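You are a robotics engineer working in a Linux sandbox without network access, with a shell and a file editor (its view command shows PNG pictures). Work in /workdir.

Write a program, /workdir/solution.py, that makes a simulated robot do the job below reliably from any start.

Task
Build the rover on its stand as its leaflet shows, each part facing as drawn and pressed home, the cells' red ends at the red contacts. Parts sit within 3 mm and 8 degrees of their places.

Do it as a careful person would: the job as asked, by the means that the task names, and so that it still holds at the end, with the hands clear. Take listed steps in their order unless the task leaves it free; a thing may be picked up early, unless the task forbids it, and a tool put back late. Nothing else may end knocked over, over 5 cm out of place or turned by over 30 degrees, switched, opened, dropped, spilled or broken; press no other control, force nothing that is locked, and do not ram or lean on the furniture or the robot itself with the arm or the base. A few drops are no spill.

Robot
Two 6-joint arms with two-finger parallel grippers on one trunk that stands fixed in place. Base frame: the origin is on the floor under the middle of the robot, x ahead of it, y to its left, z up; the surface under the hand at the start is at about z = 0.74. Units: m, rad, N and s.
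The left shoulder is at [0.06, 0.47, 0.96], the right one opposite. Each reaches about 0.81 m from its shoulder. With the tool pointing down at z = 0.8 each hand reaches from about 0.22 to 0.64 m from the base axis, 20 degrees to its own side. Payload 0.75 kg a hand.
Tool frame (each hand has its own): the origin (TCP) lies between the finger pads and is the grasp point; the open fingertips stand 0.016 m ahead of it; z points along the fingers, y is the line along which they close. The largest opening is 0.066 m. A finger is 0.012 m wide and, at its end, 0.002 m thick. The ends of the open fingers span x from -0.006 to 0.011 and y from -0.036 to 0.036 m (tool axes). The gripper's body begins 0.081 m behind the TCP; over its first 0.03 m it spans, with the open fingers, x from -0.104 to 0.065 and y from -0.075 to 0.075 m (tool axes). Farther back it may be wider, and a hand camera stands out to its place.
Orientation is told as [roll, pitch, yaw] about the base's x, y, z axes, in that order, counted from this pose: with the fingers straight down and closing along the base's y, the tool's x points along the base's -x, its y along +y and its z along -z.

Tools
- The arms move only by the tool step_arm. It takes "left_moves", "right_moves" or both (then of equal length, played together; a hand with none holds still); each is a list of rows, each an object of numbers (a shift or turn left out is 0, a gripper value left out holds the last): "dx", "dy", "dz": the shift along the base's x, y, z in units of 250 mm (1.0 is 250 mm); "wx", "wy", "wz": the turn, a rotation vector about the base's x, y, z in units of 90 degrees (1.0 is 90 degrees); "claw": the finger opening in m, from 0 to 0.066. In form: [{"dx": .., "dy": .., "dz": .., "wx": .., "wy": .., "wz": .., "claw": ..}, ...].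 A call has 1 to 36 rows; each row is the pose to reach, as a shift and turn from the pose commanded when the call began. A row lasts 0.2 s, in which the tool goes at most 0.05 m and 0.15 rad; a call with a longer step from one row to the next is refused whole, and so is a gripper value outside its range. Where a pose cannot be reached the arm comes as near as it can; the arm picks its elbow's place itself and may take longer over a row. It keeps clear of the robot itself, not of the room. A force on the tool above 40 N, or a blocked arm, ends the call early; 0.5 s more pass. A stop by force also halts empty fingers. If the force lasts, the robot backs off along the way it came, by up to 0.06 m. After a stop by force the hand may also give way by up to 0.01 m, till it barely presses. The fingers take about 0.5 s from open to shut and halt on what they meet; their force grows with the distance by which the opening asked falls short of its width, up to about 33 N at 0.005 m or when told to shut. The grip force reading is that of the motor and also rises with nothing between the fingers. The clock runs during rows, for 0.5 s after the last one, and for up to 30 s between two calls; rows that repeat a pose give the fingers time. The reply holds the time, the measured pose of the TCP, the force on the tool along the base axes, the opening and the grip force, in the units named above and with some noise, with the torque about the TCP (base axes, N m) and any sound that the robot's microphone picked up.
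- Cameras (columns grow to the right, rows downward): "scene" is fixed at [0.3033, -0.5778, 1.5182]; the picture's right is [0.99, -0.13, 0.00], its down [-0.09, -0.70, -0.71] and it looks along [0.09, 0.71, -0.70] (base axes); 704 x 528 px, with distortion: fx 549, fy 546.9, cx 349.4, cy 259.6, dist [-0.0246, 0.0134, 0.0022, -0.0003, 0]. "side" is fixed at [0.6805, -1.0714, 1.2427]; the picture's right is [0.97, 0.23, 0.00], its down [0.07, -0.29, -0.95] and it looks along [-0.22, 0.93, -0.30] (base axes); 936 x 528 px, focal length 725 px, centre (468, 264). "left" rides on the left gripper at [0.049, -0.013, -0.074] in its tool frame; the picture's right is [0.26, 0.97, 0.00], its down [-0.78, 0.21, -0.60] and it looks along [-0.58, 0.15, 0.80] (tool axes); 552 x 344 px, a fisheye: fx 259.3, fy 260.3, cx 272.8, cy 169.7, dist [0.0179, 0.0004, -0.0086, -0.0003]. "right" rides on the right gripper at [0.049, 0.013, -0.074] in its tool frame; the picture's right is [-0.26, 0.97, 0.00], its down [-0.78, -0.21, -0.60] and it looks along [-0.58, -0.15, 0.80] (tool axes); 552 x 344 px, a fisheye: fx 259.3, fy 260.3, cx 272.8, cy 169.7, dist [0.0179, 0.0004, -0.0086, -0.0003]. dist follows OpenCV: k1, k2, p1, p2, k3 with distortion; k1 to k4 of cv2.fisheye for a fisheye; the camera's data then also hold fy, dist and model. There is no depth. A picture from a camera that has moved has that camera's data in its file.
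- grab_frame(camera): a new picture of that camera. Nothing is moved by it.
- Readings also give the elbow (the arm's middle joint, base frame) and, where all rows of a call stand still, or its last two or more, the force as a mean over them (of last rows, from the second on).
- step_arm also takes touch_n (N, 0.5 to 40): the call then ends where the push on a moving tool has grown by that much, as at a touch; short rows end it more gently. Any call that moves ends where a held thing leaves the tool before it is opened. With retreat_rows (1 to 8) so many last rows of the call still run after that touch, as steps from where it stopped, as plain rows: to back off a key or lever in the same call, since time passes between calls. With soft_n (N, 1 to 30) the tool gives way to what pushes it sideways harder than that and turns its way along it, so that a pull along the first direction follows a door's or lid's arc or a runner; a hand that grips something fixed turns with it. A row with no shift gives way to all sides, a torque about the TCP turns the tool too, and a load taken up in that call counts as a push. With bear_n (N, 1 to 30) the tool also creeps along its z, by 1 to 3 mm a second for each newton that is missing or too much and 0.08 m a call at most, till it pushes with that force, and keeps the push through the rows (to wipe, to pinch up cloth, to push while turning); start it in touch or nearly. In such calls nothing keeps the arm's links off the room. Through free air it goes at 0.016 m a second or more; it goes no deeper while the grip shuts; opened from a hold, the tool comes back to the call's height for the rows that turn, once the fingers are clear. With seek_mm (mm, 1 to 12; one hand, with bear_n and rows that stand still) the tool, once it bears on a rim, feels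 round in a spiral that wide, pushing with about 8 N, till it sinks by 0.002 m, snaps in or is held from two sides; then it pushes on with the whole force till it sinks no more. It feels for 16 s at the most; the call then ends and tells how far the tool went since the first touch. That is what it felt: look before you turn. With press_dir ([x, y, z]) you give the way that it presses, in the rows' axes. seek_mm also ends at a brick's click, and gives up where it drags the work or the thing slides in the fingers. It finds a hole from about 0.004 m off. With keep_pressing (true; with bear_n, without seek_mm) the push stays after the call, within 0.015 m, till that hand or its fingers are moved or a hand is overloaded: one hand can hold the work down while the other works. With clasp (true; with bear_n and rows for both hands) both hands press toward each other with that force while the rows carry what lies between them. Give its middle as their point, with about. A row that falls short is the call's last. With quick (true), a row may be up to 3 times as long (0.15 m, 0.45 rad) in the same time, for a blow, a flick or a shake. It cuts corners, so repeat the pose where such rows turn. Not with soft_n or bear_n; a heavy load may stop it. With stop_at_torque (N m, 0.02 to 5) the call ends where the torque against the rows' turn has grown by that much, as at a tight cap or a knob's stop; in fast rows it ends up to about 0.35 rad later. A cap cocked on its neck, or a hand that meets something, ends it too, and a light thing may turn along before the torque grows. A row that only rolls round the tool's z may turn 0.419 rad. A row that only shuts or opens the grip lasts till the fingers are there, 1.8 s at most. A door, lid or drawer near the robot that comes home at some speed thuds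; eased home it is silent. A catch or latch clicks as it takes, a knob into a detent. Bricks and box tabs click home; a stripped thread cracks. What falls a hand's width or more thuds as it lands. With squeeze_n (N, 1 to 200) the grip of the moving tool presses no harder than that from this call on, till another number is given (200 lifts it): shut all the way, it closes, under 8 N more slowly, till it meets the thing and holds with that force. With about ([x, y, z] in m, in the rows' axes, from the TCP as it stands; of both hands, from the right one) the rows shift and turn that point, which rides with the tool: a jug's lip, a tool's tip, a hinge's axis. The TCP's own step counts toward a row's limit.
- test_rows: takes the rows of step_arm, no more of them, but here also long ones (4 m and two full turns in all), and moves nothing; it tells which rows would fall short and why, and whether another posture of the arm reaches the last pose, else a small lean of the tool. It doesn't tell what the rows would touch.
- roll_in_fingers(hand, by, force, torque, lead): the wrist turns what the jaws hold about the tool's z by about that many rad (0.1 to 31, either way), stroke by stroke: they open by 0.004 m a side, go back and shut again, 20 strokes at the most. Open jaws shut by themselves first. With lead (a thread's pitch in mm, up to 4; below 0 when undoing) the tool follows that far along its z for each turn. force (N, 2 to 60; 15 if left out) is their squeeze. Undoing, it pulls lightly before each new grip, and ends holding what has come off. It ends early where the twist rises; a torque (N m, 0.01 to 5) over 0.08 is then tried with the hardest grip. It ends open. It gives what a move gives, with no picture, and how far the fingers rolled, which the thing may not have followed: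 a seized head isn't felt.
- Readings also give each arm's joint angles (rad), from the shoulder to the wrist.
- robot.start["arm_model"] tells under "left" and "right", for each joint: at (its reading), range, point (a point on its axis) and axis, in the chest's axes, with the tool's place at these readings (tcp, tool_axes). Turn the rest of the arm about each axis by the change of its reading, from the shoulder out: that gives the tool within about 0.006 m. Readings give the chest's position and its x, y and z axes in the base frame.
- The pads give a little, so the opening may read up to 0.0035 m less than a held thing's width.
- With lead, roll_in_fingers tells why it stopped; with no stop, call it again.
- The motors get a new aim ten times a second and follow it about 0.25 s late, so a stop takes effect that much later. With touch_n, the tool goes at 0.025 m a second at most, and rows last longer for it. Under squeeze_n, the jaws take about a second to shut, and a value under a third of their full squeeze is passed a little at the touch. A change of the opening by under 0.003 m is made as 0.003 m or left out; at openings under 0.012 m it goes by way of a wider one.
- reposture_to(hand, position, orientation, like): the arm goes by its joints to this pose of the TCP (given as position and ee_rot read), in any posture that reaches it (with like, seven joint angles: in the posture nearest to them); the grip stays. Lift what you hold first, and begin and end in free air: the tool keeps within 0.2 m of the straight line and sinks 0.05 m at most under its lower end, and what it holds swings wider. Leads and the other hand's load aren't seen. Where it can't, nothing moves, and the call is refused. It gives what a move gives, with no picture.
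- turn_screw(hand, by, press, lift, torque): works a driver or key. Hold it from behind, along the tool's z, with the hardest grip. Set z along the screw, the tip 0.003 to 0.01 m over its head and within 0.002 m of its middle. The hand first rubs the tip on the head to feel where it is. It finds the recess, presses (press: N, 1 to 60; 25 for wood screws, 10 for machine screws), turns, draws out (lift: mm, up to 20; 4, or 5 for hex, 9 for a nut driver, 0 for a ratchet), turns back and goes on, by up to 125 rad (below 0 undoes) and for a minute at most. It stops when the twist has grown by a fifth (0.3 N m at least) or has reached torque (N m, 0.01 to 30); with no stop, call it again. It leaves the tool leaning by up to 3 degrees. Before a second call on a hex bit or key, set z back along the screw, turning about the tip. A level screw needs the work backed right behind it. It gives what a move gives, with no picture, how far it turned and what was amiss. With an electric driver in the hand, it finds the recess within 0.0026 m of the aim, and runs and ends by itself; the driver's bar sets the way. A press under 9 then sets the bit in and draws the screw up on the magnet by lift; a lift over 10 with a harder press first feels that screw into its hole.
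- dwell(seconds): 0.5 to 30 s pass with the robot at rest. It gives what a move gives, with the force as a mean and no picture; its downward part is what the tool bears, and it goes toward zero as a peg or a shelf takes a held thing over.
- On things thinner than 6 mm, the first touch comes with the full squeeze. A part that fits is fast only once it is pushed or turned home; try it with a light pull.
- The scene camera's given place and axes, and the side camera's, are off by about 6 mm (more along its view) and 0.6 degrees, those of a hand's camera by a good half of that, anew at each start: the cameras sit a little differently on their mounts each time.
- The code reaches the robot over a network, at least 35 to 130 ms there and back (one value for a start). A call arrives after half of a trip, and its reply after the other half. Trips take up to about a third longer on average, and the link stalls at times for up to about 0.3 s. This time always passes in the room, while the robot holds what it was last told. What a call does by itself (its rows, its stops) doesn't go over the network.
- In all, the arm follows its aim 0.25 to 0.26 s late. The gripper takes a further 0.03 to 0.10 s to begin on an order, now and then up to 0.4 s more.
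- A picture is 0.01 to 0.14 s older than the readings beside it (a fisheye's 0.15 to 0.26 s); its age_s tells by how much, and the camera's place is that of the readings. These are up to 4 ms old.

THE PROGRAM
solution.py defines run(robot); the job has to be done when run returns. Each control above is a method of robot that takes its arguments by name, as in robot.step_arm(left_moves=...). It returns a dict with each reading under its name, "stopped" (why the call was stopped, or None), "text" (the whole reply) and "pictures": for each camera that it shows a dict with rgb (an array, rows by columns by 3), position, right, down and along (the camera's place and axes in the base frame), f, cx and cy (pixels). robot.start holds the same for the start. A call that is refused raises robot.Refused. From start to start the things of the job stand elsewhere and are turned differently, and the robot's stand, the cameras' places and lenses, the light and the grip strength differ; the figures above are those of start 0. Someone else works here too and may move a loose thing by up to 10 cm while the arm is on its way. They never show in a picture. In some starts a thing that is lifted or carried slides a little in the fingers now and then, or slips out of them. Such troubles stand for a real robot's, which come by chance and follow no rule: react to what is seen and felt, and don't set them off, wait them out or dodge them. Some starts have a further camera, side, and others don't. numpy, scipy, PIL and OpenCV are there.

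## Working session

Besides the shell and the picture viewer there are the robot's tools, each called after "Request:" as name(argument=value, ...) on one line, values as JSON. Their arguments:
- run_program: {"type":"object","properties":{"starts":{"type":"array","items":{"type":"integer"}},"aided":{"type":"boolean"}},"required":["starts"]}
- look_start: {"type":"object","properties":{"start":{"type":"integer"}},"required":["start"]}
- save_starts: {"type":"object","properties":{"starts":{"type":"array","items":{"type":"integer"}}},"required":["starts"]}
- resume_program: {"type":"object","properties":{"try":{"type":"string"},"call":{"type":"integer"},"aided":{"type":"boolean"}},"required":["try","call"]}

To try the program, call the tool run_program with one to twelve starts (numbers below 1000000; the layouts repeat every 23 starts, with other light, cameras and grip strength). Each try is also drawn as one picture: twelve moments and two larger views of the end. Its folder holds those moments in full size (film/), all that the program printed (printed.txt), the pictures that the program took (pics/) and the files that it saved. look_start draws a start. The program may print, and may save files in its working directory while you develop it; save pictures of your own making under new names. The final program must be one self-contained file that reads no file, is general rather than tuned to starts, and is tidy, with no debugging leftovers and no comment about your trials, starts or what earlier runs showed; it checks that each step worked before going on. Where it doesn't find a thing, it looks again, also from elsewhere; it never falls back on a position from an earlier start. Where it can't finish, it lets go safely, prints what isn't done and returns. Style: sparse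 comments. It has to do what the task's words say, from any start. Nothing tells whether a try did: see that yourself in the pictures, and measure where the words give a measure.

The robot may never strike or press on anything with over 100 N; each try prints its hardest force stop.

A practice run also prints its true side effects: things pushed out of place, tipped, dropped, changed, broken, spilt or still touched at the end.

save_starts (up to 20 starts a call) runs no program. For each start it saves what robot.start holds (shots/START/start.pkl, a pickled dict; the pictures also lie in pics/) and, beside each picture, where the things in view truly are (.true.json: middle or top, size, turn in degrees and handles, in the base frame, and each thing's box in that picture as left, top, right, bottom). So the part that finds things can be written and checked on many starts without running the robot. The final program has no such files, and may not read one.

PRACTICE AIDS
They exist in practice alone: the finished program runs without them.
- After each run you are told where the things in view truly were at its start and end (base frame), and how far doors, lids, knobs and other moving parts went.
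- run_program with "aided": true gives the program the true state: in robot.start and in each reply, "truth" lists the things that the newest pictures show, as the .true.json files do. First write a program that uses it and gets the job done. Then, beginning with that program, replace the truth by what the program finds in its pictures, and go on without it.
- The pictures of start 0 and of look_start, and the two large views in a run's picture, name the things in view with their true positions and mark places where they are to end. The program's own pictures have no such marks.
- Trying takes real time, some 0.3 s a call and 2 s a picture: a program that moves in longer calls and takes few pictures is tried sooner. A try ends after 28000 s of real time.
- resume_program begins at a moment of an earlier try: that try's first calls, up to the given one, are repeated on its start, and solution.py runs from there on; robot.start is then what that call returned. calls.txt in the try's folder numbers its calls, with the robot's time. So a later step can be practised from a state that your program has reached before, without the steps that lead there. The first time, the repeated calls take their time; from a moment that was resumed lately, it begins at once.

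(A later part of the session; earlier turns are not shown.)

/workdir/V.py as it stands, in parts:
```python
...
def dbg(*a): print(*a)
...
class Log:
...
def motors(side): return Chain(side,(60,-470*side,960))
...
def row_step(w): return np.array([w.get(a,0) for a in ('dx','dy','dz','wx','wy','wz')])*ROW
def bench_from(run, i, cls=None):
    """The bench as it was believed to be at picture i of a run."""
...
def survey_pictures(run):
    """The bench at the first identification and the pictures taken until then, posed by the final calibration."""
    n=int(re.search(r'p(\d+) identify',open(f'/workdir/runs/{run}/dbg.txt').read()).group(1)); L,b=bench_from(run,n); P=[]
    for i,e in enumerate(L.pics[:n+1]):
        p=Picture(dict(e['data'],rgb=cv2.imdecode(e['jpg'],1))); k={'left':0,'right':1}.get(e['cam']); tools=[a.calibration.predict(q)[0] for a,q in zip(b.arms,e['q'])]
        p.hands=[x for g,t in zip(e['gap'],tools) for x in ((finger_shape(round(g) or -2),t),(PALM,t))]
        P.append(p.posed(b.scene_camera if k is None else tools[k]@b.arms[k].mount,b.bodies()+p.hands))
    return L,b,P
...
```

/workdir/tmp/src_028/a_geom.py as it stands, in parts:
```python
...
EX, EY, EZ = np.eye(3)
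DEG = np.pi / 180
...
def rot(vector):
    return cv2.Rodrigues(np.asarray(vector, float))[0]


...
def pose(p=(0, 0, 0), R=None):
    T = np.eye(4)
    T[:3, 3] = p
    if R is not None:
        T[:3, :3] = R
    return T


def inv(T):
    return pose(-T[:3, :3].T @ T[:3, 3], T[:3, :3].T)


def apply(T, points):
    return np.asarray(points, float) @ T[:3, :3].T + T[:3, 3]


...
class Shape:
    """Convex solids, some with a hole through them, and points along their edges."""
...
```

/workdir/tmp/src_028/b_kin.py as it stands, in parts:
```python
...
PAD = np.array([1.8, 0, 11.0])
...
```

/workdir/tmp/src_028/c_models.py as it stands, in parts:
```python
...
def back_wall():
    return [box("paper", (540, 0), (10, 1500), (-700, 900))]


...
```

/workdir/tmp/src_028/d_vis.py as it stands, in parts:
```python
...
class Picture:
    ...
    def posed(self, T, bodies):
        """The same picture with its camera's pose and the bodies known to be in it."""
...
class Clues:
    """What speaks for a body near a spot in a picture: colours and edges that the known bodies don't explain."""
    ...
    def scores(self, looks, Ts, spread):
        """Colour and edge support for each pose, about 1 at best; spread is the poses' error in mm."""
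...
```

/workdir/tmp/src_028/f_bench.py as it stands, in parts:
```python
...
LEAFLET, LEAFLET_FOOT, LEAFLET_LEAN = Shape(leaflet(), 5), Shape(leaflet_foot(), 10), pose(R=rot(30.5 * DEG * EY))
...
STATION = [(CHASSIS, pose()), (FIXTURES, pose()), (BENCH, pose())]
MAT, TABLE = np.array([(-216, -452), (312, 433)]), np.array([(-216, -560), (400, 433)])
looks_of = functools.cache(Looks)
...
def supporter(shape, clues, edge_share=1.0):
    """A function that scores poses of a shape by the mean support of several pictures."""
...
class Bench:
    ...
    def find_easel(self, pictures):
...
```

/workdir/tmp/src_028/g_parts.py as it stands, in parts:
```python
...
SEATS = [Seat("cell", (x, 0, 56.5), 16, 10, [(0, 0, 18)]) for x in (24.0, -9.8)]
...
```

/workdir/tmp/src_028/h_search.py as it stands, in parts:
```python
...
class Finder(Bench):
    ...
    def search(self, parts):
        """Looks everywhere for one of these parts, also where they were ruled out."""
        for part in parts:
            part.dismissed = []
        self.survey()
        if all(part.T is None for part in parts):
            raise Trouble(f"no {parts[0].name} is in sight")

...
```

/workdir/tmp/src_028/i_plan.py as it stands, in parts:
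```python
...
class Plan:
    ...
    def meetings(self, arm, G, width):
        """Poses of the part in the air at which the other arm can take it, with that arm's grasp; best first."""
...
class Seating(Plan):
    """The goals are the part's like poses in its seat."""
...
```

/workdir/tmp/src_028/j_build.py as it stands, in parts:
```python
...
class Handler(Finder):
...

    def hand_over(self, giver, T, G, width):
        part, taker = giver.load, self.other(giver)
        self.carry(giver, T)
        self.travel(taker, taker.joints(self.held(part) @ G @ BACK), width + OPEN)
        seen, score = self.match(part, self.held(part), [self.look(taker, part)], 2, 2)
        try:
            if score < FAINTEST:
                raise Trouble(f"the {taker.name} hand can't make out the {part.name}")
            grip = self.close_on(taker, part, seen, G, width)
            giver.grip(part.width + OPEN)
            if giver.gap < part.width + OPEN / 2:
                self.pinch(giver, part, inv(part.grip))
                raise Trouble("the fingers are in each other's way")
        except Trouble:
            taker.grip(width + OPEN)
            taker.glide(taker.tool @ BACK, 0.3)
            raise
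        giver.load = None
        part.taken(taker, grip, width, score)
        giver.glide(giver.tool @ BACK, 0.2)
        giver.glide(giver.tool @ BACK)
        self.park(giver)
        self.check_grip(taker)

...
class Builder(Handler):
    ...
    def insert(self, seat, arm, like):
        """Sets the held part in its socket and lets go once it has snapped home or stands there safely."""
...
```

View /workdir/tmp/a.png

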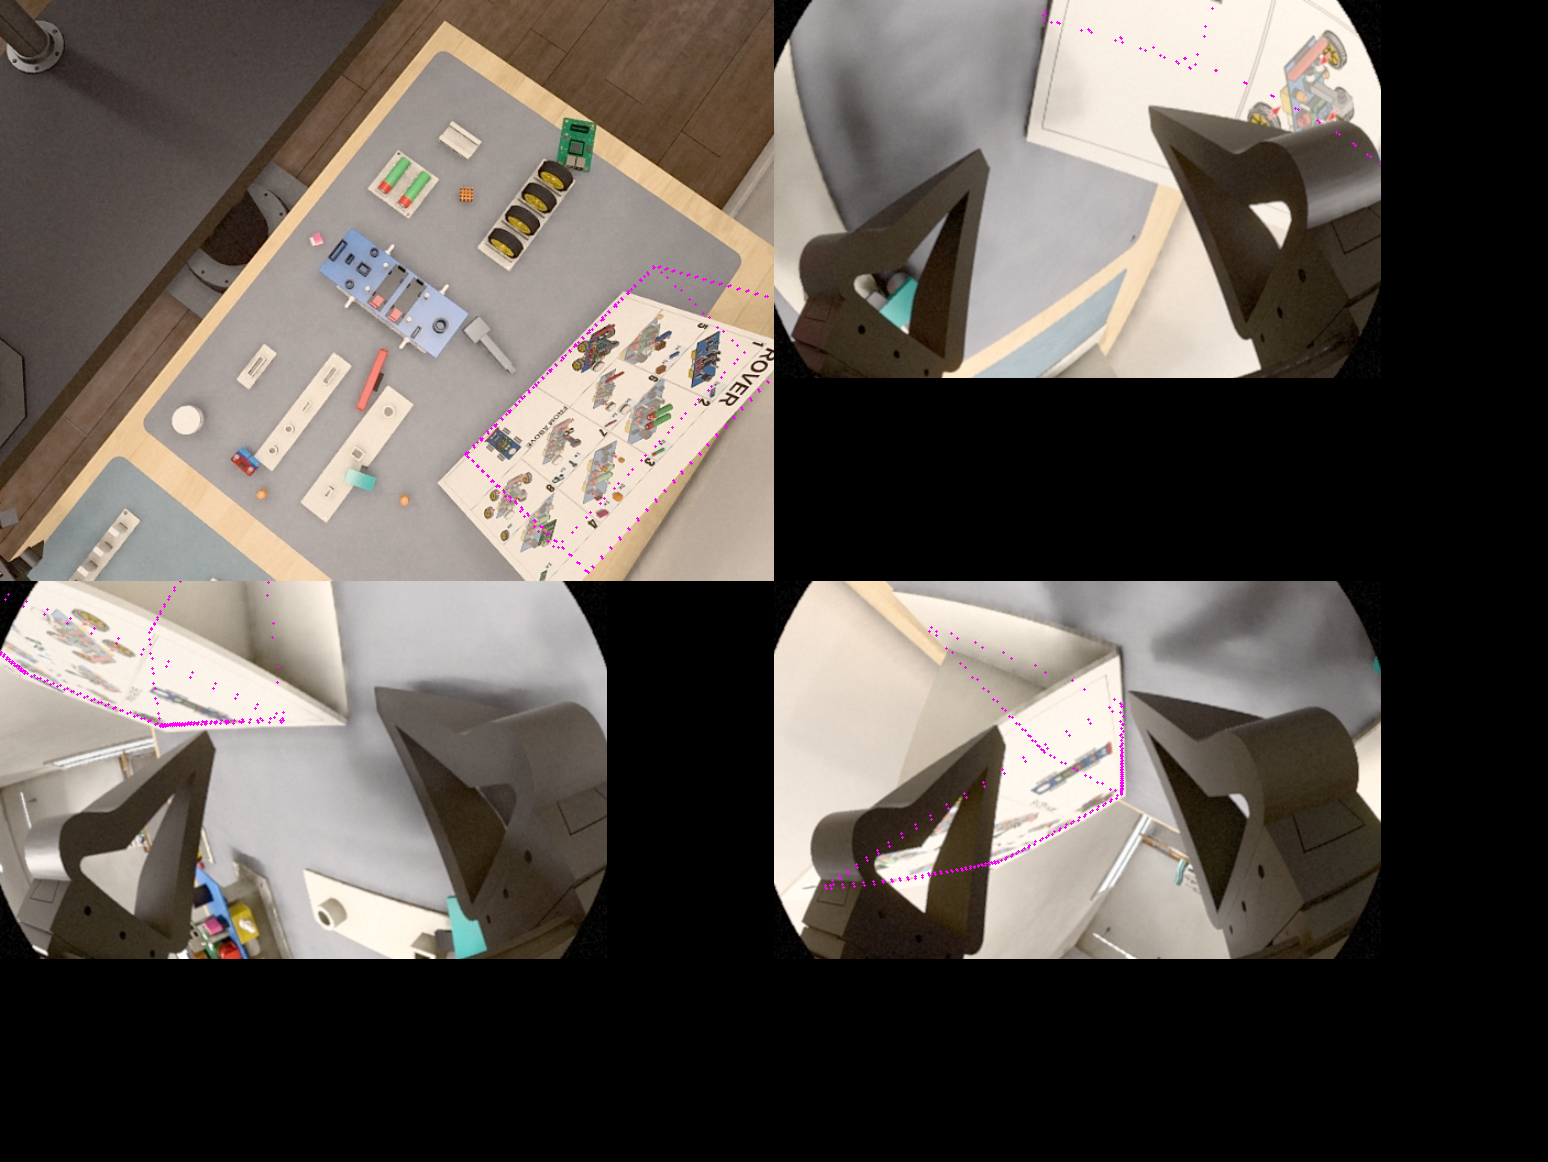

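```bash
cd /workdir; cat > tmp/ez2.py <<'E'
import sys; sys.path.insert(0,'/workdir')
from V import *
run=sys.argv[1]
L,b,P=survey_pictures(run); print(len(P),[L.pics[i]['cam'][0] for i in range(len(P))])
known=STATION+[(Shape(back_wall(),500),pose())]
C=[Clues(p.posed(p.T,known+p.hands),np.array([300.,0,130]),700) for p in P]
ys=np.arange(-20,121,10); Ts=np.array([pose((262+(y-25)*.17,y,0),rot(EZ*-10*DEG))@LEAFLET_LEAN for y in ys])
print(ys)
for sp in (30,14,5):
    print(sp,'first9',supporter(LEAFLET,C[:9],2.0)(Ts,sp)); print(sp,'all   ',supporter(LEAFLET,C,2.0)(Ts,sp))
for k,c in enumerate(C): print(k,*[x.round(2) for x in c.scores(looks_of(LEAFLET),Ts[[4,5,10]],8)])
for k in range(4):
    b.find_easel(P[:9]); a=b.easel[1][1][:2,3]; b.find_easel(P); print(a,b.easel[1][1][:2,3])
E
OMP_NUM_THREADS=1 python tmp/ez2.py 028_start128; cat > tmp/dr.py <<'E'
import sys; sys.path.insert(0,'/workdir')
from V import *
L=Log('028_start128')
for i in (149,150,151,152): print(i,[t[:3,3].round() for t in L.pics[i]['tool']],L.pics[i]['gap'])
k,r=L.calls[644]; m=motors(-1); print(len(k['left_moves']),r['left_position'],r['text'][:200])
p0=np.array(L.calls[642][1]['left_position'])*1000-L.c
print([(p0+row_step(w)[:3]).round() for w in k['left_moves']])
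E
python tmp/dr.py; grep -h "identify scanner" runs/02[678]*/dbg.txt | awk '{print $NF, $(NF-2),$(NF-1)}' | tr '\n' ';'
```

```text
18 ['s', 'l', 'l', 'l', 'l', 'r', 'r', 'r', 'r', 'l', 'l', 'l', 'l', 'l', 'r', 'r', 'r', 's']
[-20 -10   0  10  20  30  40  50  60  70  80  90 100 110 120]
30 first9 [0.67 0.68 0.73 0.76 0.81 0.8  0.75 0.75 0.72 0.7  0.67 0.6  0.58 0.59 0.58]
30 all    [0.57 0.6  0.65 0.69 0.72 0.71 0.65 0.62 0.59 0.56 0.53 0.5  0.5  0.51 0.5 ]
14 first9 [0.61 0.6  0.63 0.67 0.74 0.72 0.65 0.66 0.65 0.62 0.61 0.55 0.52 0.52 0.52]
14 all    [0.53 0.54 0.57 0.62 0.66 0.65 0.58 0.56 0.53 0.51 0.49 0.46 0.46 0.46 0.45]
5 first9 [0.52 0.5  0.51 0.56 0.61 0.59 0.53 0.55 0.55 0.51 0.51 0.47 0.43 0.43 0.43]
5 all    [0.44 0.44 0.45 0.5  0.54 0.52 0.47 0.45 0.44 0.42 0.41 0.39 0.38 0.37 0.36]
0 [0.91 1.04 0.93] [0.39 0.35 0.24]
1 [0.39 0.37 0.48] [0.18 0.18 0.28]
2 [0.46 0.47 0.51] [0.25 0.27 0.12]
3 [0. 0. 0.] [0. 0. 0.]
4 [0.11 0.08 0.1 ] [0.12 0.11 0.12]
5 [0.41 0.38 0.24] [0.15 0.11 0.03]
6 [0.4  0.39 0.3 ] [0.28 0.25 0.2 ]
7 [0. 0. 0.] [0. 0. 0.]
8 [0.15 0.14 0.14] [0.09 0.09 0.09]
9 [0.19 0.16 0.14] [0.14 0.13 0.06]
10 [0.1  0.09 0.08] [0.11 0.1  0.1 ]
11 [0.09 0.1  0.04] [0.14 0.07 0.04]
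12 [0.44 0.47 0.41] [0.3  0.28 0.15]
13 [ 0.1   0.07 -0.01] [0.1 0.1 0. ]
14 [0. 0. 0.] [0. 0. 0.]
15 [0. 0. 0.] [0. 0. 0.]
16 [0.26 0.28 0.16] [0.14 0.12 0.02]
17 [0.91 1.04 0.93] [0.39 0.35 0.24]
[259.66  22.67] [261.35  24.4 ]
[258.68  21.7 ] [261.86  23.92]
[268.26  80.92] [259.92  24.78]
[259.65  20.43] [260.01  24.12]
149 [array([-163.,  445.,  268.]), array([-60., -92., 163.])] [65.8, 11.799999999999999]
150 [array([-127.,    1.,  179.]), array([-59., -92., 164.])] [20.8, 11.799999999999999]
151 [array([-134.,  -35.,  180.]), array([-162., -505.,  270.])] [11.799999999999999, 20.8]
152 [array([-150.,   35.,  109.]), array([-163., -505.,  271.])] [0.0, 20.8]
20 [0.3077, 0.0671, 0.8413] t: 1108.5
left_position: [0.3077, 0.0671, 0.8413]
left_ee_rot: [0.265, 0.812, 1.204]
left_ft_force: [-0.5, 0.0, -2.1]
left_torque: [-0.02, 0.1, -0.05]
left_finger_gap: 0.0
left_grasp_force: 26.0
left_
[array([-145.,  -36.,  184.]), array([-147.,  -33.,  180.]), array([-149.,  -30.,  176.]), array([-152.,  -27.,  172.]), array([-154.,  -24.,  167.]), array([-155.,  -21.,  163.]), array([-157.,  -17.,  159.]), array([-158.,  -14.,  154.]), array([-158.,  -10.,  150.]), array([-159.,   -6.,  146.]), array([-159.,   -1.,  142.]), array([-159.,    3.,  137.]), array([-158.,    7.,  133.]), array([-157.,   12.,  129.]), array([-156.,   17.,  125.]), array([-155.,   22.,  122.]), array([-153.,   27.,  118.]), array([-151.,   32.,  114.]), array([-149.,   37.,  111.]), array([-146.,   42.,  108.])]
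4 [1.3 1.3];4 [1.2 1.2];4 [1. 1.];4 [1.3 1.3];1 [0. 0.];4 [0.7 0.7];1 [0. 0.];4 [0.4 0.4];4 [0.1 0.1];4 [0.3 0.2];4 [1.2 1.2];4 [1. 1.];4 [1. 0.9];4 [1.3 1.3];4 [1.1 1.1];4 [1.2 1.2];4 [1.2 1.2];4 [1.1 1.1];4 [1.4 1.4];4 [1.3 1.3];4 [0.8 0.7];2 0. -0.];1 [0. 0.];2 [-0.2 -0.2];1 [0. 0.];4 [0.2 0.2];4 [1.3 1.3];4 [1.4 1.4];3 [1.4 1.4];4 [1.3 1.3];4 [0.7 0.7];1 [0. 0.];1 [0. 0.];4 [0.9 0.9];4 [1.4 1.3];3 [1.3 1.3];4 [0.9 0.9];2 [0.7 0.7];2 [0.8 0.7];3 [0.1 0.1];3 [0.1 0.1];3 [0. 0.];3 0. -0.];4 [1.3 1.3];
```

```bash
cd /workdir; sed -n 1,260p src/d_vis.py
```

```text
# ---------------------------------------------------------------- pictures

class Picture:
    """A camera picture; T is the camera's pose in whatever frame the caller works in."""

    def __init__(self, data):
        self.rgb = data["rgb"]
        self.focal = np.array([data["f"], data.get("fy", data["f"])])
        self.centre = np.array([data["cx"], data["cy"]])
        self.dist = np.array(data.get("dist", np.zeros(5)), float)
        self.fisheye = data.get("model") == "fisheye"
        u, _, v = np.linalg.svd(np.array([data["right"], data["down"], data["along"]]).T)
        self.T = pose(np.array(data["position"]) * 1000, u @ v)
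        self.size = np.array(self.rgb.shape[1::-1])
        self.smooth = cv2.GaussianBlur(self.rgb.astype(np.float32), (0, 0), 0.6)
        self.grey = np.array([125, 120, 125], np.float32)
        self.bodies, self.hands, self.layers, self.sighted = [], [], {}, False

    def posed(self, T, bodies):
        """The same picture with its camera's pose and the bodies known to be in it."""
        other = copy.copy(self)
        for cached in ("backdrop", "clues"):
            vars(other).pop(cached, None)
        other.T, other.bodies = T, bodies
        if T is not self.T:
            other.layers = {}
            other.balance()
        return other

    def balance(self):
        """Takes the white balance from where the mat should show."""
        points = np.array([(x, y, 0) for x in range(-180, 401, 20) for y in range(-380, 381, 20)], float)
        points = points[self.inside(self.project(points), 10)]
        colour = cast(self.bodies, self.T[:3, 3], unit(points - self.T[:3, 3]))[1]
        points = points[colour == COLOUR_NAMES.index("mat")]
        if len(points) >= 25:
            self.grey = np.median(sample(self.smooth, self.project(points)), 0)

    def backdrop(self):
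        """Depth and colour of the known bodies at each pixel."""
        u, v = np.meshgrid(*(np.arange(0.5, n, 2) for n in self.size))
        pixels, rays = np.c_[u.ravel(), v.ravel()], None
        depth, colour = np.where(self.inside(pixels, 1), np.float32(5000), 0), np.full(u.size, -1, np.int8)
        for shape, T in self.bodies:
            if (shape, T.tobytes()) not in self.layers:
                rays = self.rays(pixels) if rays is None else rays
                d, c, _, body = cast([(shape, T)], self.T[:3, 3], rays)
                self.layers[shape, T.tobytes()] = np.flatnonzero(body == 0), d[body == 0].astype(np.float32), c[body == 0].astype(np.int8)
            index, d, c = self.layers[shape, T.tobytes()]
            nearer = d < depth[index]
            depth[index[nearer]], colour[index[nearer]] = d[nearer], c[nearer]
        return [x.reshape(u.shape).repeat(2, 0).repeat(2, 1)[:self.size[1], :self.size[0]] for x in (depth, colour)]

    def clues(self):
        return Clues(self, self.T[:3, 3] + self.T[:3, 2], 1000)

    def hint(self, colours):
        """Where the picture shows these colours, or without any, edges, that nothing known explains."""
        known = cv2.erode(np.uint8(~np.isin(self.backdrop[1], (-1, COLOUR_NAMES.index("paper")))), np.ones((7, 7))) > 0
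        if colours:
            return np.max([self.clues.favour(COLOUR_NAMES.index(c)) for c in colours], 0).clip(0) * known
        edges = np.linalg.norm(cv2.GaussianBlur(self.clues.edges, (0, 0), 1.5), axis=2)
        plain = (self.clues.favour(COLOUR_NAMES.index("grey")) > -0.7) & known
        return cv2.GaussianBlur((edges - 0.15).clip(0) * plain, (0, 0), 3)

    def tones(self, rgb):
        """Brightness and two hue coordinates, measured against the mat; what is overexposed counts as white."""
        x = rgb / self.grey
        mean = x.mean(-1, keepdims=True)
        light, hue = np.log(mean + 0.12), x @ np.float32([(1, 0.5), (-1, 0.5), (0, -1)]) / (mean + 0.25)
        glare = np.minimum((rgb.mean(-1, keepdims=True) - 205) / 25, (light - 0.2) / 0.1).clip(0, 1)
        glare = glare * np.exp(-(hue * hue).sum(-1, keepdims=True) / 0.02)
        return np.concatenate([light, hue + glare * (np.float32(COLOURS["white"][2:4]) - hue)], -1)

    def project(self, points):
        x, y, z = ((np.atleast_2d(points) - self.T[:3, 3]) @ self.T[:3, :3]).T
        d = self.dist
        if self.fisheye:
            r = np.maximum(np.hypot(x, y), 1e-9)
            a = np.minimum(np.arctan2(r, z), 1.6)
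            s = a * (1 + a * a * (d[0] + a * a * (d[1] + a * a * (d[2] + a * a * d[3])))) / r
            s = np.where(a < 1.3, s, 3 / r)
            return np.c_[x * s, y * s] * self.focal + self.centre
        x, y = np.clip(np.array([x, y]) / np.maximum(z, 1e-3), -1.5, 1.5)
        r2 = x * x + y * y
        s = 1 + r2 * (d[0] + r2 * (d[1] + r2 * d[4]))
        return np.c_[x * s + 2 * d[2] * x * y + d[3] * (r2 + 2 * x * x),
                     y * s + 2 * d[3] * x * y + d[2] * (r2 + 2 * y * y)] * self.focal + self.centre

    def rays(self, pixels):
        x, y = ((np.atleast_2d(pixels) - self.centre) / self.focal).T
        d = self.dist
        if self.fisheye:
            r = np.maximum(np.hypot(x, y), 1e-9)
            a = r
            for _ in range(5):
                a = r / (1 + a * a * (d[0] + a * a * (d[1] + a * a * (d[2] + a * a * d[3]))))
            return np.c_[x * np.sin(a) / r, y * np.sin(a) / r, np.cos(a)] @ self.T[:3, :3].T
        u, v = x, y
        for _ in range(5):
            r2 = u * u + v * v
            s = 1 + r2 * (d[0] + r2 * (d[1] + r2 * d[4]))
            u, v = ((x - 2 * d[2] * u * v - d[3] * (r2 + 2 * u * u)) / s,
                    (y - 2 * d[3] * u * v - d[2] * (r2 + 2 * v * v)) / s)
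        return unit(np.c_[u, v, np.ones_like(u)]) @ self.T[:3, :3].T

    def inside(self, pixels, margin=3):
        ok = ((pixels >= margin) & (pixels <= self.size - 1 - margin)).all(-1)
        if self.fisheye:
            ok &= np.linalg.norm(pixels - self.centre, axis=-1) < 0.485 * self.size[0] - margin
        return ok

    def on_plane(self, pixels, z):
        rays = self.rays(pixels)
        return self.T[:3, 3] + rays * ((z - self.T[2, 3]) / np.minimum(rays[:, 2], -1e-3))[:, None]


def likeness(tones, colours):
    """How well each row of tones suits that row's colour, from 0 to 1."""
    z = (tones - TONE_MEANS[colours][:, None]) @ TONE_SCALES[colours]
    return 1 / (1 + ((z * z) @ (1 / 9, 1 / 14, 1 / 24)) ** 2)


def density(tones, colour):
    z = (tones - TONE_MEANS[colour].astype(np.float32)) @ TONE_SCALES[colour].astype(np.float32)
    x = 1 / (1 + np.einsum("...i,...i->...", z, z) / 5)
    return (x * x) ** 2 * np.float32(np.linalg.det(TONE_SCALES[colour]))


def sample(image, pixels):
    flat = pixels.reshape(-1, 2).astype(np.float32)
    padded = np.resize(flat, (len(flat) // 512 + 1, 512, 2))
    values = cv2.remap(image, padded, None, cv2.INTER_LINEAR, borderMode=cv2.BORDER_REPLICATE)
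    return values.reshape(-1, *image.shape[2:])[:len(flat)].reshape(*pixels.shape[:-1], *image.shape[2:])


class Outline:
    """The edge points of a body that a picture should show, with their matches in it."""

    def __init__(self, picture, shape, T, others=(), gap=3.0):
        self.picture = picture
        eye = picture.T[:3, 3]
        local = shape.points - apply(inv(T), eye)
        facing = (shape.normals * local[:, None]).sum(2) < 0
        reach = np.linalg.norm(local, axis=1)
        index = np.flatnonzero((shape.sharp | (facing[:, 0] != facing[:, 1]))
                               & (shape.lot * gap < shape.spacing * picture.focal[0] / reach))
        X = apply(T, shape.points[index])
        pixels = picture.project(X)
        along = picture.project(X + 0.1 * shape.tangents[index] @ T[:3, :3].T) - pixels
        keep = picture.inside(pixels) & (np.linalg.norm(along, axis=1) * reach[index] > 0.03 * picture.focal[0])
        index, pixels, across = index[keep], pixels[keep], unit(along[keep])[:, ::-1] * (1, -1)
        probes = pixels + np.array([-0.12, 0.12, -1.8, 1.8])[:, None, None] * across
        hits = cast([(shape, T), *others], eye, picture.rays(probes.reshape(-1, 2)))
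        depth, colour, normal, body = (h.reshape(4, len(index), *h.shape[1:]) for h in hits)
        depth = np.minimum(depth, 1e5)
        step = np.abs(depth[0] - depth[1]) > 1.5 + reach[index] * 0.005
        keep = ((np.abs(depth[:2].min(0) - reach[index]) < 0.5 + reach[index] * 0.006)
                & ((colour[0] != colour[1]) | step | ((normal[0] * normal[1]).sum(1) < 0.75))
                & ~(colour == COLOUR_NAMES.index("blind")).any(0))
        clean = [(colour[k] == colour[k + 2]) & (((normal[k] * normal[k + 2]).sum(1) > 0.5) | (body[k] < 0)) for k in (0, 1)]
        self.index, self.pixels, self.across = index[keep], pixels[keep], across[keep]
        self.points = shape.points[self.index]
        self.sides = colour[:2, keep].T
        self.upward = normal[:2, keep, 2].T
        self.clean = (clean[0] & clean[1])[keep]

    def match(self, width):
        """Looks across each edge point for the likeliest colour steps."""
        pace = 0.5 if width <= 4 else 1.0
        offsets = np.arange(-width - 3, width + 3.01, pace)
        grid = self.pixels[:, None] + offsets[None, :, None] * self.across[:, None]
        along = (self.across[:, ::-1] * (1, -1))[:, None]
        profile = sum(sample(self.picture.smooth, grid + k * along) for k in (-1.2, 0, 1.2)) / 3
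        k = int(1 / pace)
        slope = np.zeros_like(profile)
        slope[:, k:-k] = profile[:, 2 * k:] - profile[:, :-2 * k]
        size = np.linalg.norm(slope, axis=2)
        before, after = np.roll(size, 1, 1), np.roll(size, -1, 1)
        peak = (size > before) & (size >= after) & (np.abs(offsets) <= width)
        fine = offsets + pace * 0.5 * (before - after) / np.minimum(before + after - 2 * size, -1e-6)
        score = peak * self.plausible(profile, size, 2 * k)
        best = np.argsort(-score, 1)[:, :5]
        self.offsets, self.scores = np.take_along_axis(fine, best, 1), np.take_along_axis(score, best, 1)
        self.offsets[self.scores <= 0] = 0
        self.scores *= np.where(self.clean, 1, 0.3)[:, None]
        return self

    def plausible(self, profile, size, k):
        tones = self.picture.tones(profile)
        near, far = np.roll(tones, k, 1), np.roll(tones, -k, 1)
        a, b = self.sides.T
        fits = []
        for own, other, here in ((a, b, near), (b, a, far)):
            known = likeness(here, own)
            rival = likeness(here, other)
            fits.append(np.where((own < 0)[:, None], 0.8 - 0.7 * rival, known / np.maximum(known + 0.5 * rival * (own != other)[:, None], 0.7)))
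        return fits[0] * fits[1] * np.where(a == b, 0.4, 1.5)[:, None] * size ** 2 / (size ** 2 + 12 ** 2)

    def linear(self, T):
        """Where the points lie across their edges at pose T, and how that changes with a nudge."""
        X = apply(T, self.points)
        pixels = self.picture.project(X)
        gradient = np.stack([((self.picture.project(X + 0.01 * e) - pixels) * self.across).sum(1) * 100
                             for e in (EX, EY, EZ)], 1)
        return ((pixels - self.pixels) * self.across).sum(1), np.c_[gradient, np.cross(X - T[:3, 3], gradient)]

    def assign(self, now, sigma):
        """Weight and residual of each point, its matches weighed by how near they lie."""
        gaps = self.offsets - now[:, None]
        w = self.scores * np.exp(-0.5 * (gaps / sigma) ** 2)
        total = w.sum(1)
        return total / (total + 0.15), (w * gaps).sum(1) / (total + 1e-9)


def belief(shift, turn, R=np.eye(3)):
    """Information matrix for standard errors in mm and degrees along the axes R."""
    blocks = [R @ np.diag(1 / np.broadcast_to(s, 3) ** 2.0) @ R.T for s in (np.array(shift), np.array(turn) * DEG)]
    return np.block([[blocks[0], np.zeros((3, 3))], [np.zeros((3, 3)), blocks[1]]])


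def trust(picture, shape, T, slack):
    """How firmly one picture can fix a body's pose: far less along the line of sight than across it."""
    if not slack:
        return belief(0.02, 0.01)
    sight, M = apply(T, shape.middle) - picture.T[:3, 3], lever(T[:3, :3] @ shape.middle)
    return M.T @ belief((slack, slack, 0.025 * length(sight)), 1, swing(EZ, sight)) @ M


def fit_edges(shape, T, views, prior, widths=(8, 4, 2), anchor=None, gap=3.0, slack=0.0, rim=False):
    """Fits a body's pose to (picture, other bodies) views; gives the pose, its information and the outlines.

    slack is how many mm each view may be off across its line of sight; with rim only clear silhouette edges count."""
    anchor = T if anchor is None else anchor
    ties = [trust(picture, shape, T, slack) for picture, _ in views]
    own = [T] * len(views)
    for width in widths:
        outlines = [Outline(p, shape, A, others, gap).match(width) for (p, others), A in zip(views, own)]
        for o in outlines if rim else ():
            o.scores *= (o.sides[:, :1] != o.sides[:, 1:]) * (o.scores > 0.3)
        lines = [o.linear(A) for o, A in zip(outlines, own)]
        offsets, steps = [between(T, A) for A in own], [np.zeros(6)] * len(views)
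        held = prior @ between(T, anchor)
        for sigma in np.geomspace(width * 0.6, max(width * 0.15, 0.45), 8):
            info, pull, terms = np.zeros((6, 6)), held, []
            for outline, (now, J), offset, step, tie in zip(outlines, lines, offsets, steps, ties):
                w, r = outline.assign(now + J @ step, sigma)
                w = w / (1.0 + sigma ** 2)
                H = (J.T * w) @ J
                b, G = J.T @ (w * r) + H @ step, np.linalg.inv(H + tie)
                info, pull = info + tie @ G @ H, pull + tie @ G @ (b + H @ offset)
                terms.append((G, b - tie @ offset))
            common = np.linalg.solve(info + prior, pull)
            steps = [G @ (b + tie @ common) for (G, b), tie in zip(terms, ties)]
        T, own = nudged(T, common), [nudged(A, step) for A, step in zip(own, steps)]
        for outline, (now, J), step in zip(outlines, lines, steps):
            outline.weights, outline.residuals = outline.assign(now + J @ step, 0.7)
    return T, (info + info.T) / 2, outlines
```

```bash
cd /workdir; cat > tmp/ho.py <<'E'
import sys; sys.path.insert(0,'/workdir')
import V
from V import *
old=V.overhang
def new(points): return 2.0*(np.maximum(TABLE[0, 0] - points[..., 0], points[..., 1] - TABLE[1, 1]) + 75 + 0.4 * points[..., 2])
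for run in sys.argv[1:]:
    lines=open(f'/workdir/runs/{run}/dbg.txt').read().splitlines()
    for l,m in zip(lines,lines[1:]):
        g=re.search(r'p(\d+) next (.+) (left|right) (\[.*)',l)
        if not g: continue
        ways=eval(g.group(4).replace('inf','99')); 
        if min(ways,key=lambda w:w[1])[0]!='hand_over' or ways[0][0]!='finish': continue
        L,b=bench_from(run,int(g.group(1))); part=[p for p in b.parts if p.holder][0]; arm=part.holder
        seat=[s for s in SEATS if s.name==part.name and not any(p.seat is s for p in b.parts)][0]; G=inv(part.grip); plan=Seating(b,part,seat); out=[]
        for f in (old,new):
            V.overhang=f; ms=plan.meetings(arm,G,part.width)
            if ms:
                c,T=ms[0][:2]; p=apply(T@G,PAD); out.append('%s %.1f'%(p.round(),c-p[2]/150-max(f(p),0)/20))
        print(part.name,out,flush=True)
E
(OMP_NUM_THREADS=1 python tmp/ho.py 028_start119 028_start135 028_start121 > tmp/h1.txt & OMP_NUM_THREADS=1 python tmp/ho.py 028_start124 028_start127 028_start116 > tmp/h2.txt; wait); cat tmp/h1.txt tmp/h2.txt; cat tmp/sl.py; python tmp/sl.py 2>&1 | tail -40
```

```text
fuse ['[-10. 261. 113.] 8.3', '[-75. 232. 124.] 8.1']
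motor board ['[-98. 171. 152.] 8.1', '[-74. 282. 145.] 8.0']
range sensor ['[-76. -78. 159.] 7.0', '[ -53. -111.  153.] 7.0']
mast ['[-99. 246. 172.] 7.3', '[ 29.  93. 201.] 7.3']
fuse ['[-112.  221.  116.] 7.9', '[-54. 278. 117.] 7.9']
motor board ['[-47. 180. 132.] 8.0', '[-12. 261.  80.] 8.3']
range sensor ['[-108.  225.  114.] 11.7', '[-19. 208. 106.] 11.7']
fuse ['[-58. 109. 120.] 8.2', '[-64. 211.  88.] 8.5']
range sensor ['[-31. 296. 101.] 11.4', '[-31. 219. 124.] 11.7']
fuse ['[-104.  120.  154.] 7.9', '[-29. -45. 151.] 7.9']
motor board ['[-47. 151. 147.] 8.2', '[-82. 151. 140.] 8.3']
motor board ['[-87.  77. 151.] 7.9', '[-53. 160. 149.] 8.1']
bumper ['[ 17. 122. 120.] 8.0', '[-78. 137.  72.] 8.4']
range sensor ['[ -84. -128.  136.] 7.0', '[ 15.  -9. 160.] 7.0']
wheel ['[-94. 134. 126.] 7.2', '[-79. 200. 158.] 7.2']
wheel ['[-81. 184. 190.] 6.7', '[-78. 209. 132.] 7.0']
fuse ['[-120. -211.   97.] 7.9', '[ -65. -176.   95.] 7.9']
motor board ['[ -42. -169.  139.] 7.9', '[ -68. -156.  157.] 8.0']
bumper ['[-133. -224.  109.] 8.2', '[ -47. -201.   98.] 8.2']
bumper ['[ -93. -190.  100.] 8.3', '[ -39. -228.   81.] 8.5']
bumper ['[ -90. -173.   72.] 8.4', '[  42. -221.  112.] 8.3']
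range sensor ['[  -8. -137.  149.] 13.9', '[ -64. -177.  155.] 13.9']
mast ['[ -24. -201.  148.] 7.6', '[ -13. -209.  172.] 7.6']
fuse ['[-52. 189. 110.] 8.0', '[-39. 104. 175.] 7.8']
motor board ['[-112. -120.  153.] 8.3', '[-43. 114. 201.] 8.3']
bumper ['[-68. 117. 113.] 8.0', '[ -31. -141.  126.] 7.9']
range sensor ['[ -96. -148.  141.] 7.1', '[-65. -67. 166.] 7.0']
mast ['[-28. 139. 197.] 7.3', '[-26.   8. 204.] 7.3']
wheel ['[-124.   81.  142.] 7.0', '[ -9. -98. 210.] 7.0']
wheel ['[-127.  143.  129.] 6.8', '[-53. 204. 170.] 7.0']
import sys,glob,re; sys.path.insert(0,'/workdir')
from V import *
np.set_printoptions(precision=0,suppress=True)
for f in sorted(glob.glob('/workdir/runs/*/dbg.txt')):
    run=f.split('/')[-2]
    if int(run[:3])<16: continue
    T=[re.sub(' +',' ',l).strip() for l in open(f)]
    idx=[i for i,l in enumerate(T) if 'left the tool' in l]
    if not idx: continue
    try: L=Log(run)
    except Exception as e: print(run,'no log'); continue
    for i in idx:
        c=int(T[i].split()[1][1:]); hand='left' if 'left hand' in T[i] else 'right'
        name=next((re.search('!! the (.*) has slipped',l)[1] for l in T[i:i+8] if 'has slipped' in l),None)
        last=next(l for l in T[i::-1] if ' closed ' in l)
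        name=name or re.search(r'closed (\D*) \[',last)[1]
        nxt=next((l for l in T[i:] if re.search('(identify|examine) '+name,l) and 'examine' in l),'')
        good=[l for l in T[i:i+60] if 'identify '+name in l]
        sp=max(good,key=lambda l: float(re.findall(r'\[ ?(\S+)',l)[1].strip(']')),default='')
        n=sum(1 for k,r in L.calls[:c] if r is None)
        try:
            _,b=bench_from(run,min(n,len(L.pics)-1))
        except Exception as e: print(run,'nobench',e); continue
        arm=b.arms[hand=='right']; b.link.reply=L.calls[c-1][1]; Tt=arm.tool
        k=L.calls[c-1][0]
        print(run[:11],'t',T[i].split()[0],name,last.split('gap')[1][:13],'tip',apply(Tt,PAD),'z',Tt[:3,2]*10,'y',Tt[:3,1]*10,'thud'*('thud' in T[i]),'->',sp.split(name)[-1][:34])
016_start5 t 1012 mast  32.9 of 34.0 tip [-154. -249.  197.] z [-5.  8. -4.] y [2. 5. 8.] thud ->  [-180. -164. 5.] [0.5 0.3] 3
017_start11 t 137 fuse  18.5 of 20.0 tip [-55. -60. 215.] z [ 1. -9. -3.] y [-9.  1. -4.] thud ->  [-16. -36. 66.] [0. 0.] 3
018_start1 t 1423 range sensor  40.9 of 45.0 tip [-111.  217.  149.] z [ -1. -10.  -2.] y [10. -0. -1.]  ->  [-128. 175.2 15. ] [0.7 0.4] 3
018_start17 t 358 fuse  19.0 of 20.0 tip [-127. -174.  200.] z [ 8. -5. -4.] y [ 1.  8. -6.] thud ->  [-124. -0.2 15. ] [1. 0.8] 2
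018_start2 t 393 fuse  17.9 of 19.0 tip [-85. 323. 321.] z [ 4. -6. -7.] y [ 4.  8. -4.] thud ->  [-148. 316. 5.] [0.8 0.8] 2
018_start2 t 1094 motor board  38.9 of 40.0 tip [-25. 305. 173.] z [-1. -9. -5.] y [-10.   1.  -1.] thud ->  [-28.8 356.7 5. ] [1.7 1.7] 2
019_start18 t 518 computer  29.4 of 30.4 tip [203. 329.  40.] z [  2.   2. -10.] y [ 7. -8.  0.]  ->  [241.5 360.1 5. ] [2.3 2.2] 3
019_start32 t 993 motor board  8.1 of 8.6 3 tip [-139.  253.  343.] z [-1. -8. -6.] y [-8.  4. -4.] thud ->  [32. 93.5 30. ] [0.3 0.2] 2
019_start32 t 1480 mast  33.0 of 34.0 tip [-147.   47.   52.] z [-2. -6. -8.] y [-10.   2.   0.]  ->  [-160. -5.3 5. ] [1. 0.9] 2
019_start32 t 1564 mast  32.8 of 34.0 tip [-29. 129. 185.] z [ 8.  4. -5.] y [-6.  8. -2.] thud ->  [-74.2 78.3 5. ] [0.9 0.6] 2
019_start32 t 1833 mast  33.0 of 34.0 tip [-161.  -31.   43.] z [ 1. -6. -8.] y [10. -0.  1.]  ->  [-172. -118. 5.] [0.9 0.8] 2
019_start32 t 2162 mast  33.4 of 34.0 tip [-170. -139.   42.] z [-2. -7. -7.] y [10. -2. -1.]  ->  [-172. -164.7 5. ] [0.7 0.5] 2
019_start32 t 2458 wheel  53.0 of 55.4 tip [-46. -94.  43.] z [-5.  7. -5.] y [ 7. -0. -7.]  ->  [ -92. -121.9 5. ] [1.8 1.8] 2
019_start36 t 1302 scanner  40.0 of 42.0 tip [ -29. -266.  110.] z [ 3.  0. -9.] y [4. 9. 1.]  ->  [ -84. -260.3 5. ] [0.6 0.6] 2
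019_start36 t 1344 scanner  40.3 of 42.0 tip [ -46. -261.   66.] z [ -3.   1. -10.] y [ 8.  6. -1.]  ->  [ -84. -260.3 5. ] [0.6 0.6] 2
019_start36 t 1872 mast  13.3 of 13.2 tip [ -67. -328.  357.] z [ 5.  7. -5.] y [ 7. -0.  7.] thud ->  [-108. -525.4 15. ] [0.7 0.6] 2
022_start60 t 342 fuse  18.9 of 20.0 tip [-117.   63.  125.] z [-2. -9. -3.] y [-2.  3. -9.] thud ->  [-184. -53.7 5. ] [1.4 1.4] 2
025_start70 t 630 bumper  11.0 of 12.0 tip [-124. -416.  240.] z [ -0.   1. -10.] y [5. 8. 0.] thud ->  [-132. -436. 5.] [1.5 1.5] 3
025_start70 t 1936 mast  32.9 of 34.0 tip [127. 181. 139.] z [ 1. -7. -7.] y [10.  2. -1.] thud ->  [150.4 190.2 5. ] [0.5 0.4] 3
025_start70 t 2543 wheel  53.8 of 55.4 tip [ 92. 306.  63.] z [-0. -9. -5.] y [10. -0. -1.]  ->  [ 87.9 334.4 30. ] [1.7 1.6] 3
025_start71 t 227 cell  16.9 of 18.0 tip [-73. 103.  95.] z [  1.  -1. -10.] y [-10.   0.  -1.]  ->  [-44. 166.7 5. ] [1.3 1.3] 2
025_start71 t 577 fuse  18.9 of 20.0 tip [  36. -181.  121.] z [  1.   1. -10.] y [ 1. 10.  1.]  ->  [ 35.1 -249.2 5. ] [1.8 1.8] 3
025_start71 t 656 fuse  17.8 of 19.0 tip [-37.  81. 120.] z [  2.   1. -10.] y [3. 9. 1.]  ->  [-60. 93.2 5. ] [1.8 1.8] 3
025_start74 t 521 computer  9.1 of 9.2 3 tip [ 10. 228.  86.] z [  0.  -0. -10.] y [-1. 10. -0.]  ->  [ 15.6 282. 5. ] [2.4 1.6] 3
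025_start78 t 314 bumper  10.8 of 12.0 tip [-101. -358.  116.] z [-4.  4. -8.] y [ 9. -0. -5.]  ->  [-104. -308.2 5. ] [1.7 1.7] 3
025_start78 t 910 motor board  8.2 of 8.6 3 tip [-120.  161.  115.] z [-5. -7. -5.] y [-8.  5.  1.] thud ->  [-68. 3.6 66. ] [0.1 0. ] 2
025_start78 t 1429 mast  32.9 of 34.0 tip [-160.  -47.   58.] z [ 1. -6. -8.] y [-10.  -1.  -0.]  ->  [-164. -131.8 5. ] [0.9 0.8] 3
026_start10 t 484 computer  8.4 of 9.2 3 tip [-40. 265.  57.] z [ -0.  -2. -10.] y [-7.  7. -1.]  ->  [-68. 284.6 15. ] [2. 1.6] 3
027_start11 t 1190 computer  29.5 of 30.4 tip [169. 327.  41.] z [ 2. -4. -9.] y [ 9.  5. -0.]  ->  [201.3 288.3 5. ] [2. 1.7] 2
027_start11 t 1263 computer  29.3 of 30.4 tip [175. 331.  44.] z [  2.  -2. -10.] y [-8. -6. -0.]  ->  [211.1 285.8 5. ] [1.9 1.5] 2
027_start11 t 1019 range sensor  9.0 of 10.0  tip [ -51. -409.  130.] z [  1.   0. -10.] y [-10.   2.  -1.]  ->  [ -28. -324. 15.] [0.3 0.2] 2
027_start11 t 1189 mast  33.0 of 34.0 tip [-154. -275.   49.] z [-4. -1. -9.] y [-3. 10. -0.]  ->  [-100. -267.8 5. ] [1. 0.9] 2
028_start11 t 135 bumper  10.9 of 12.0 tip [ -16. -291.  111.] z [  2.   1. -10.] y [3. 9. 1.]  ->  [ -39.7 -272.8 5. ] [1.5 1.5] 3
028_start11 t 1384 wheel  53.7 of 55.4 tip [  6. 119.  39.] z [ 1. -7. -7.] y [10.  1. -0.]  ->  [ 1.9 119.3 15. ] [2. 2.] 3
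028_start12 t 182 cell  16.9 of 18.0 tip [-116.  159.   44.] z [ -1.   0. -10.] y [-10.  -0.   1.]  -> 
028_start12 t 817 motor board  8.0 of 8.6 3 tip [ -9. 117. 139.] z [-4. -5. -7.] y [-5.  8. -4.] thud ->  [-8. 86.5 15. ] [1.3 1.3] 3
028_start12 t 1427 mast  33.0 of 34.0 tip [-64. 284. 149.] z [  1.   0. -10.] y [6. 8. 1.] thud ->  [-72. 383.7 5. ] [0.9 0.8] 3
028_start12 t 1104 bumper  12.7 of 12.0 tip [-155.   27.  103.] z [-5. -6. -6.] y [-8.  5.  1.]  -> 
028_start12 t 1875 wheel  52.9 of 55.4 tip [ 58. 120. 123.] z [-1. -7. -7.] y [-10.   0.   1.]  ->  [ 41.6 168.6 15. ] [1.2 1.2] 3
028_start13 t 516 computer  29.4 of 30.4 tip [  4. 341.  58.] z [  0.   0. -10.] y [ 8. -6.  0.]  ->  [ -9.2 340.6 5. ] [1.7 1.1] 3
```

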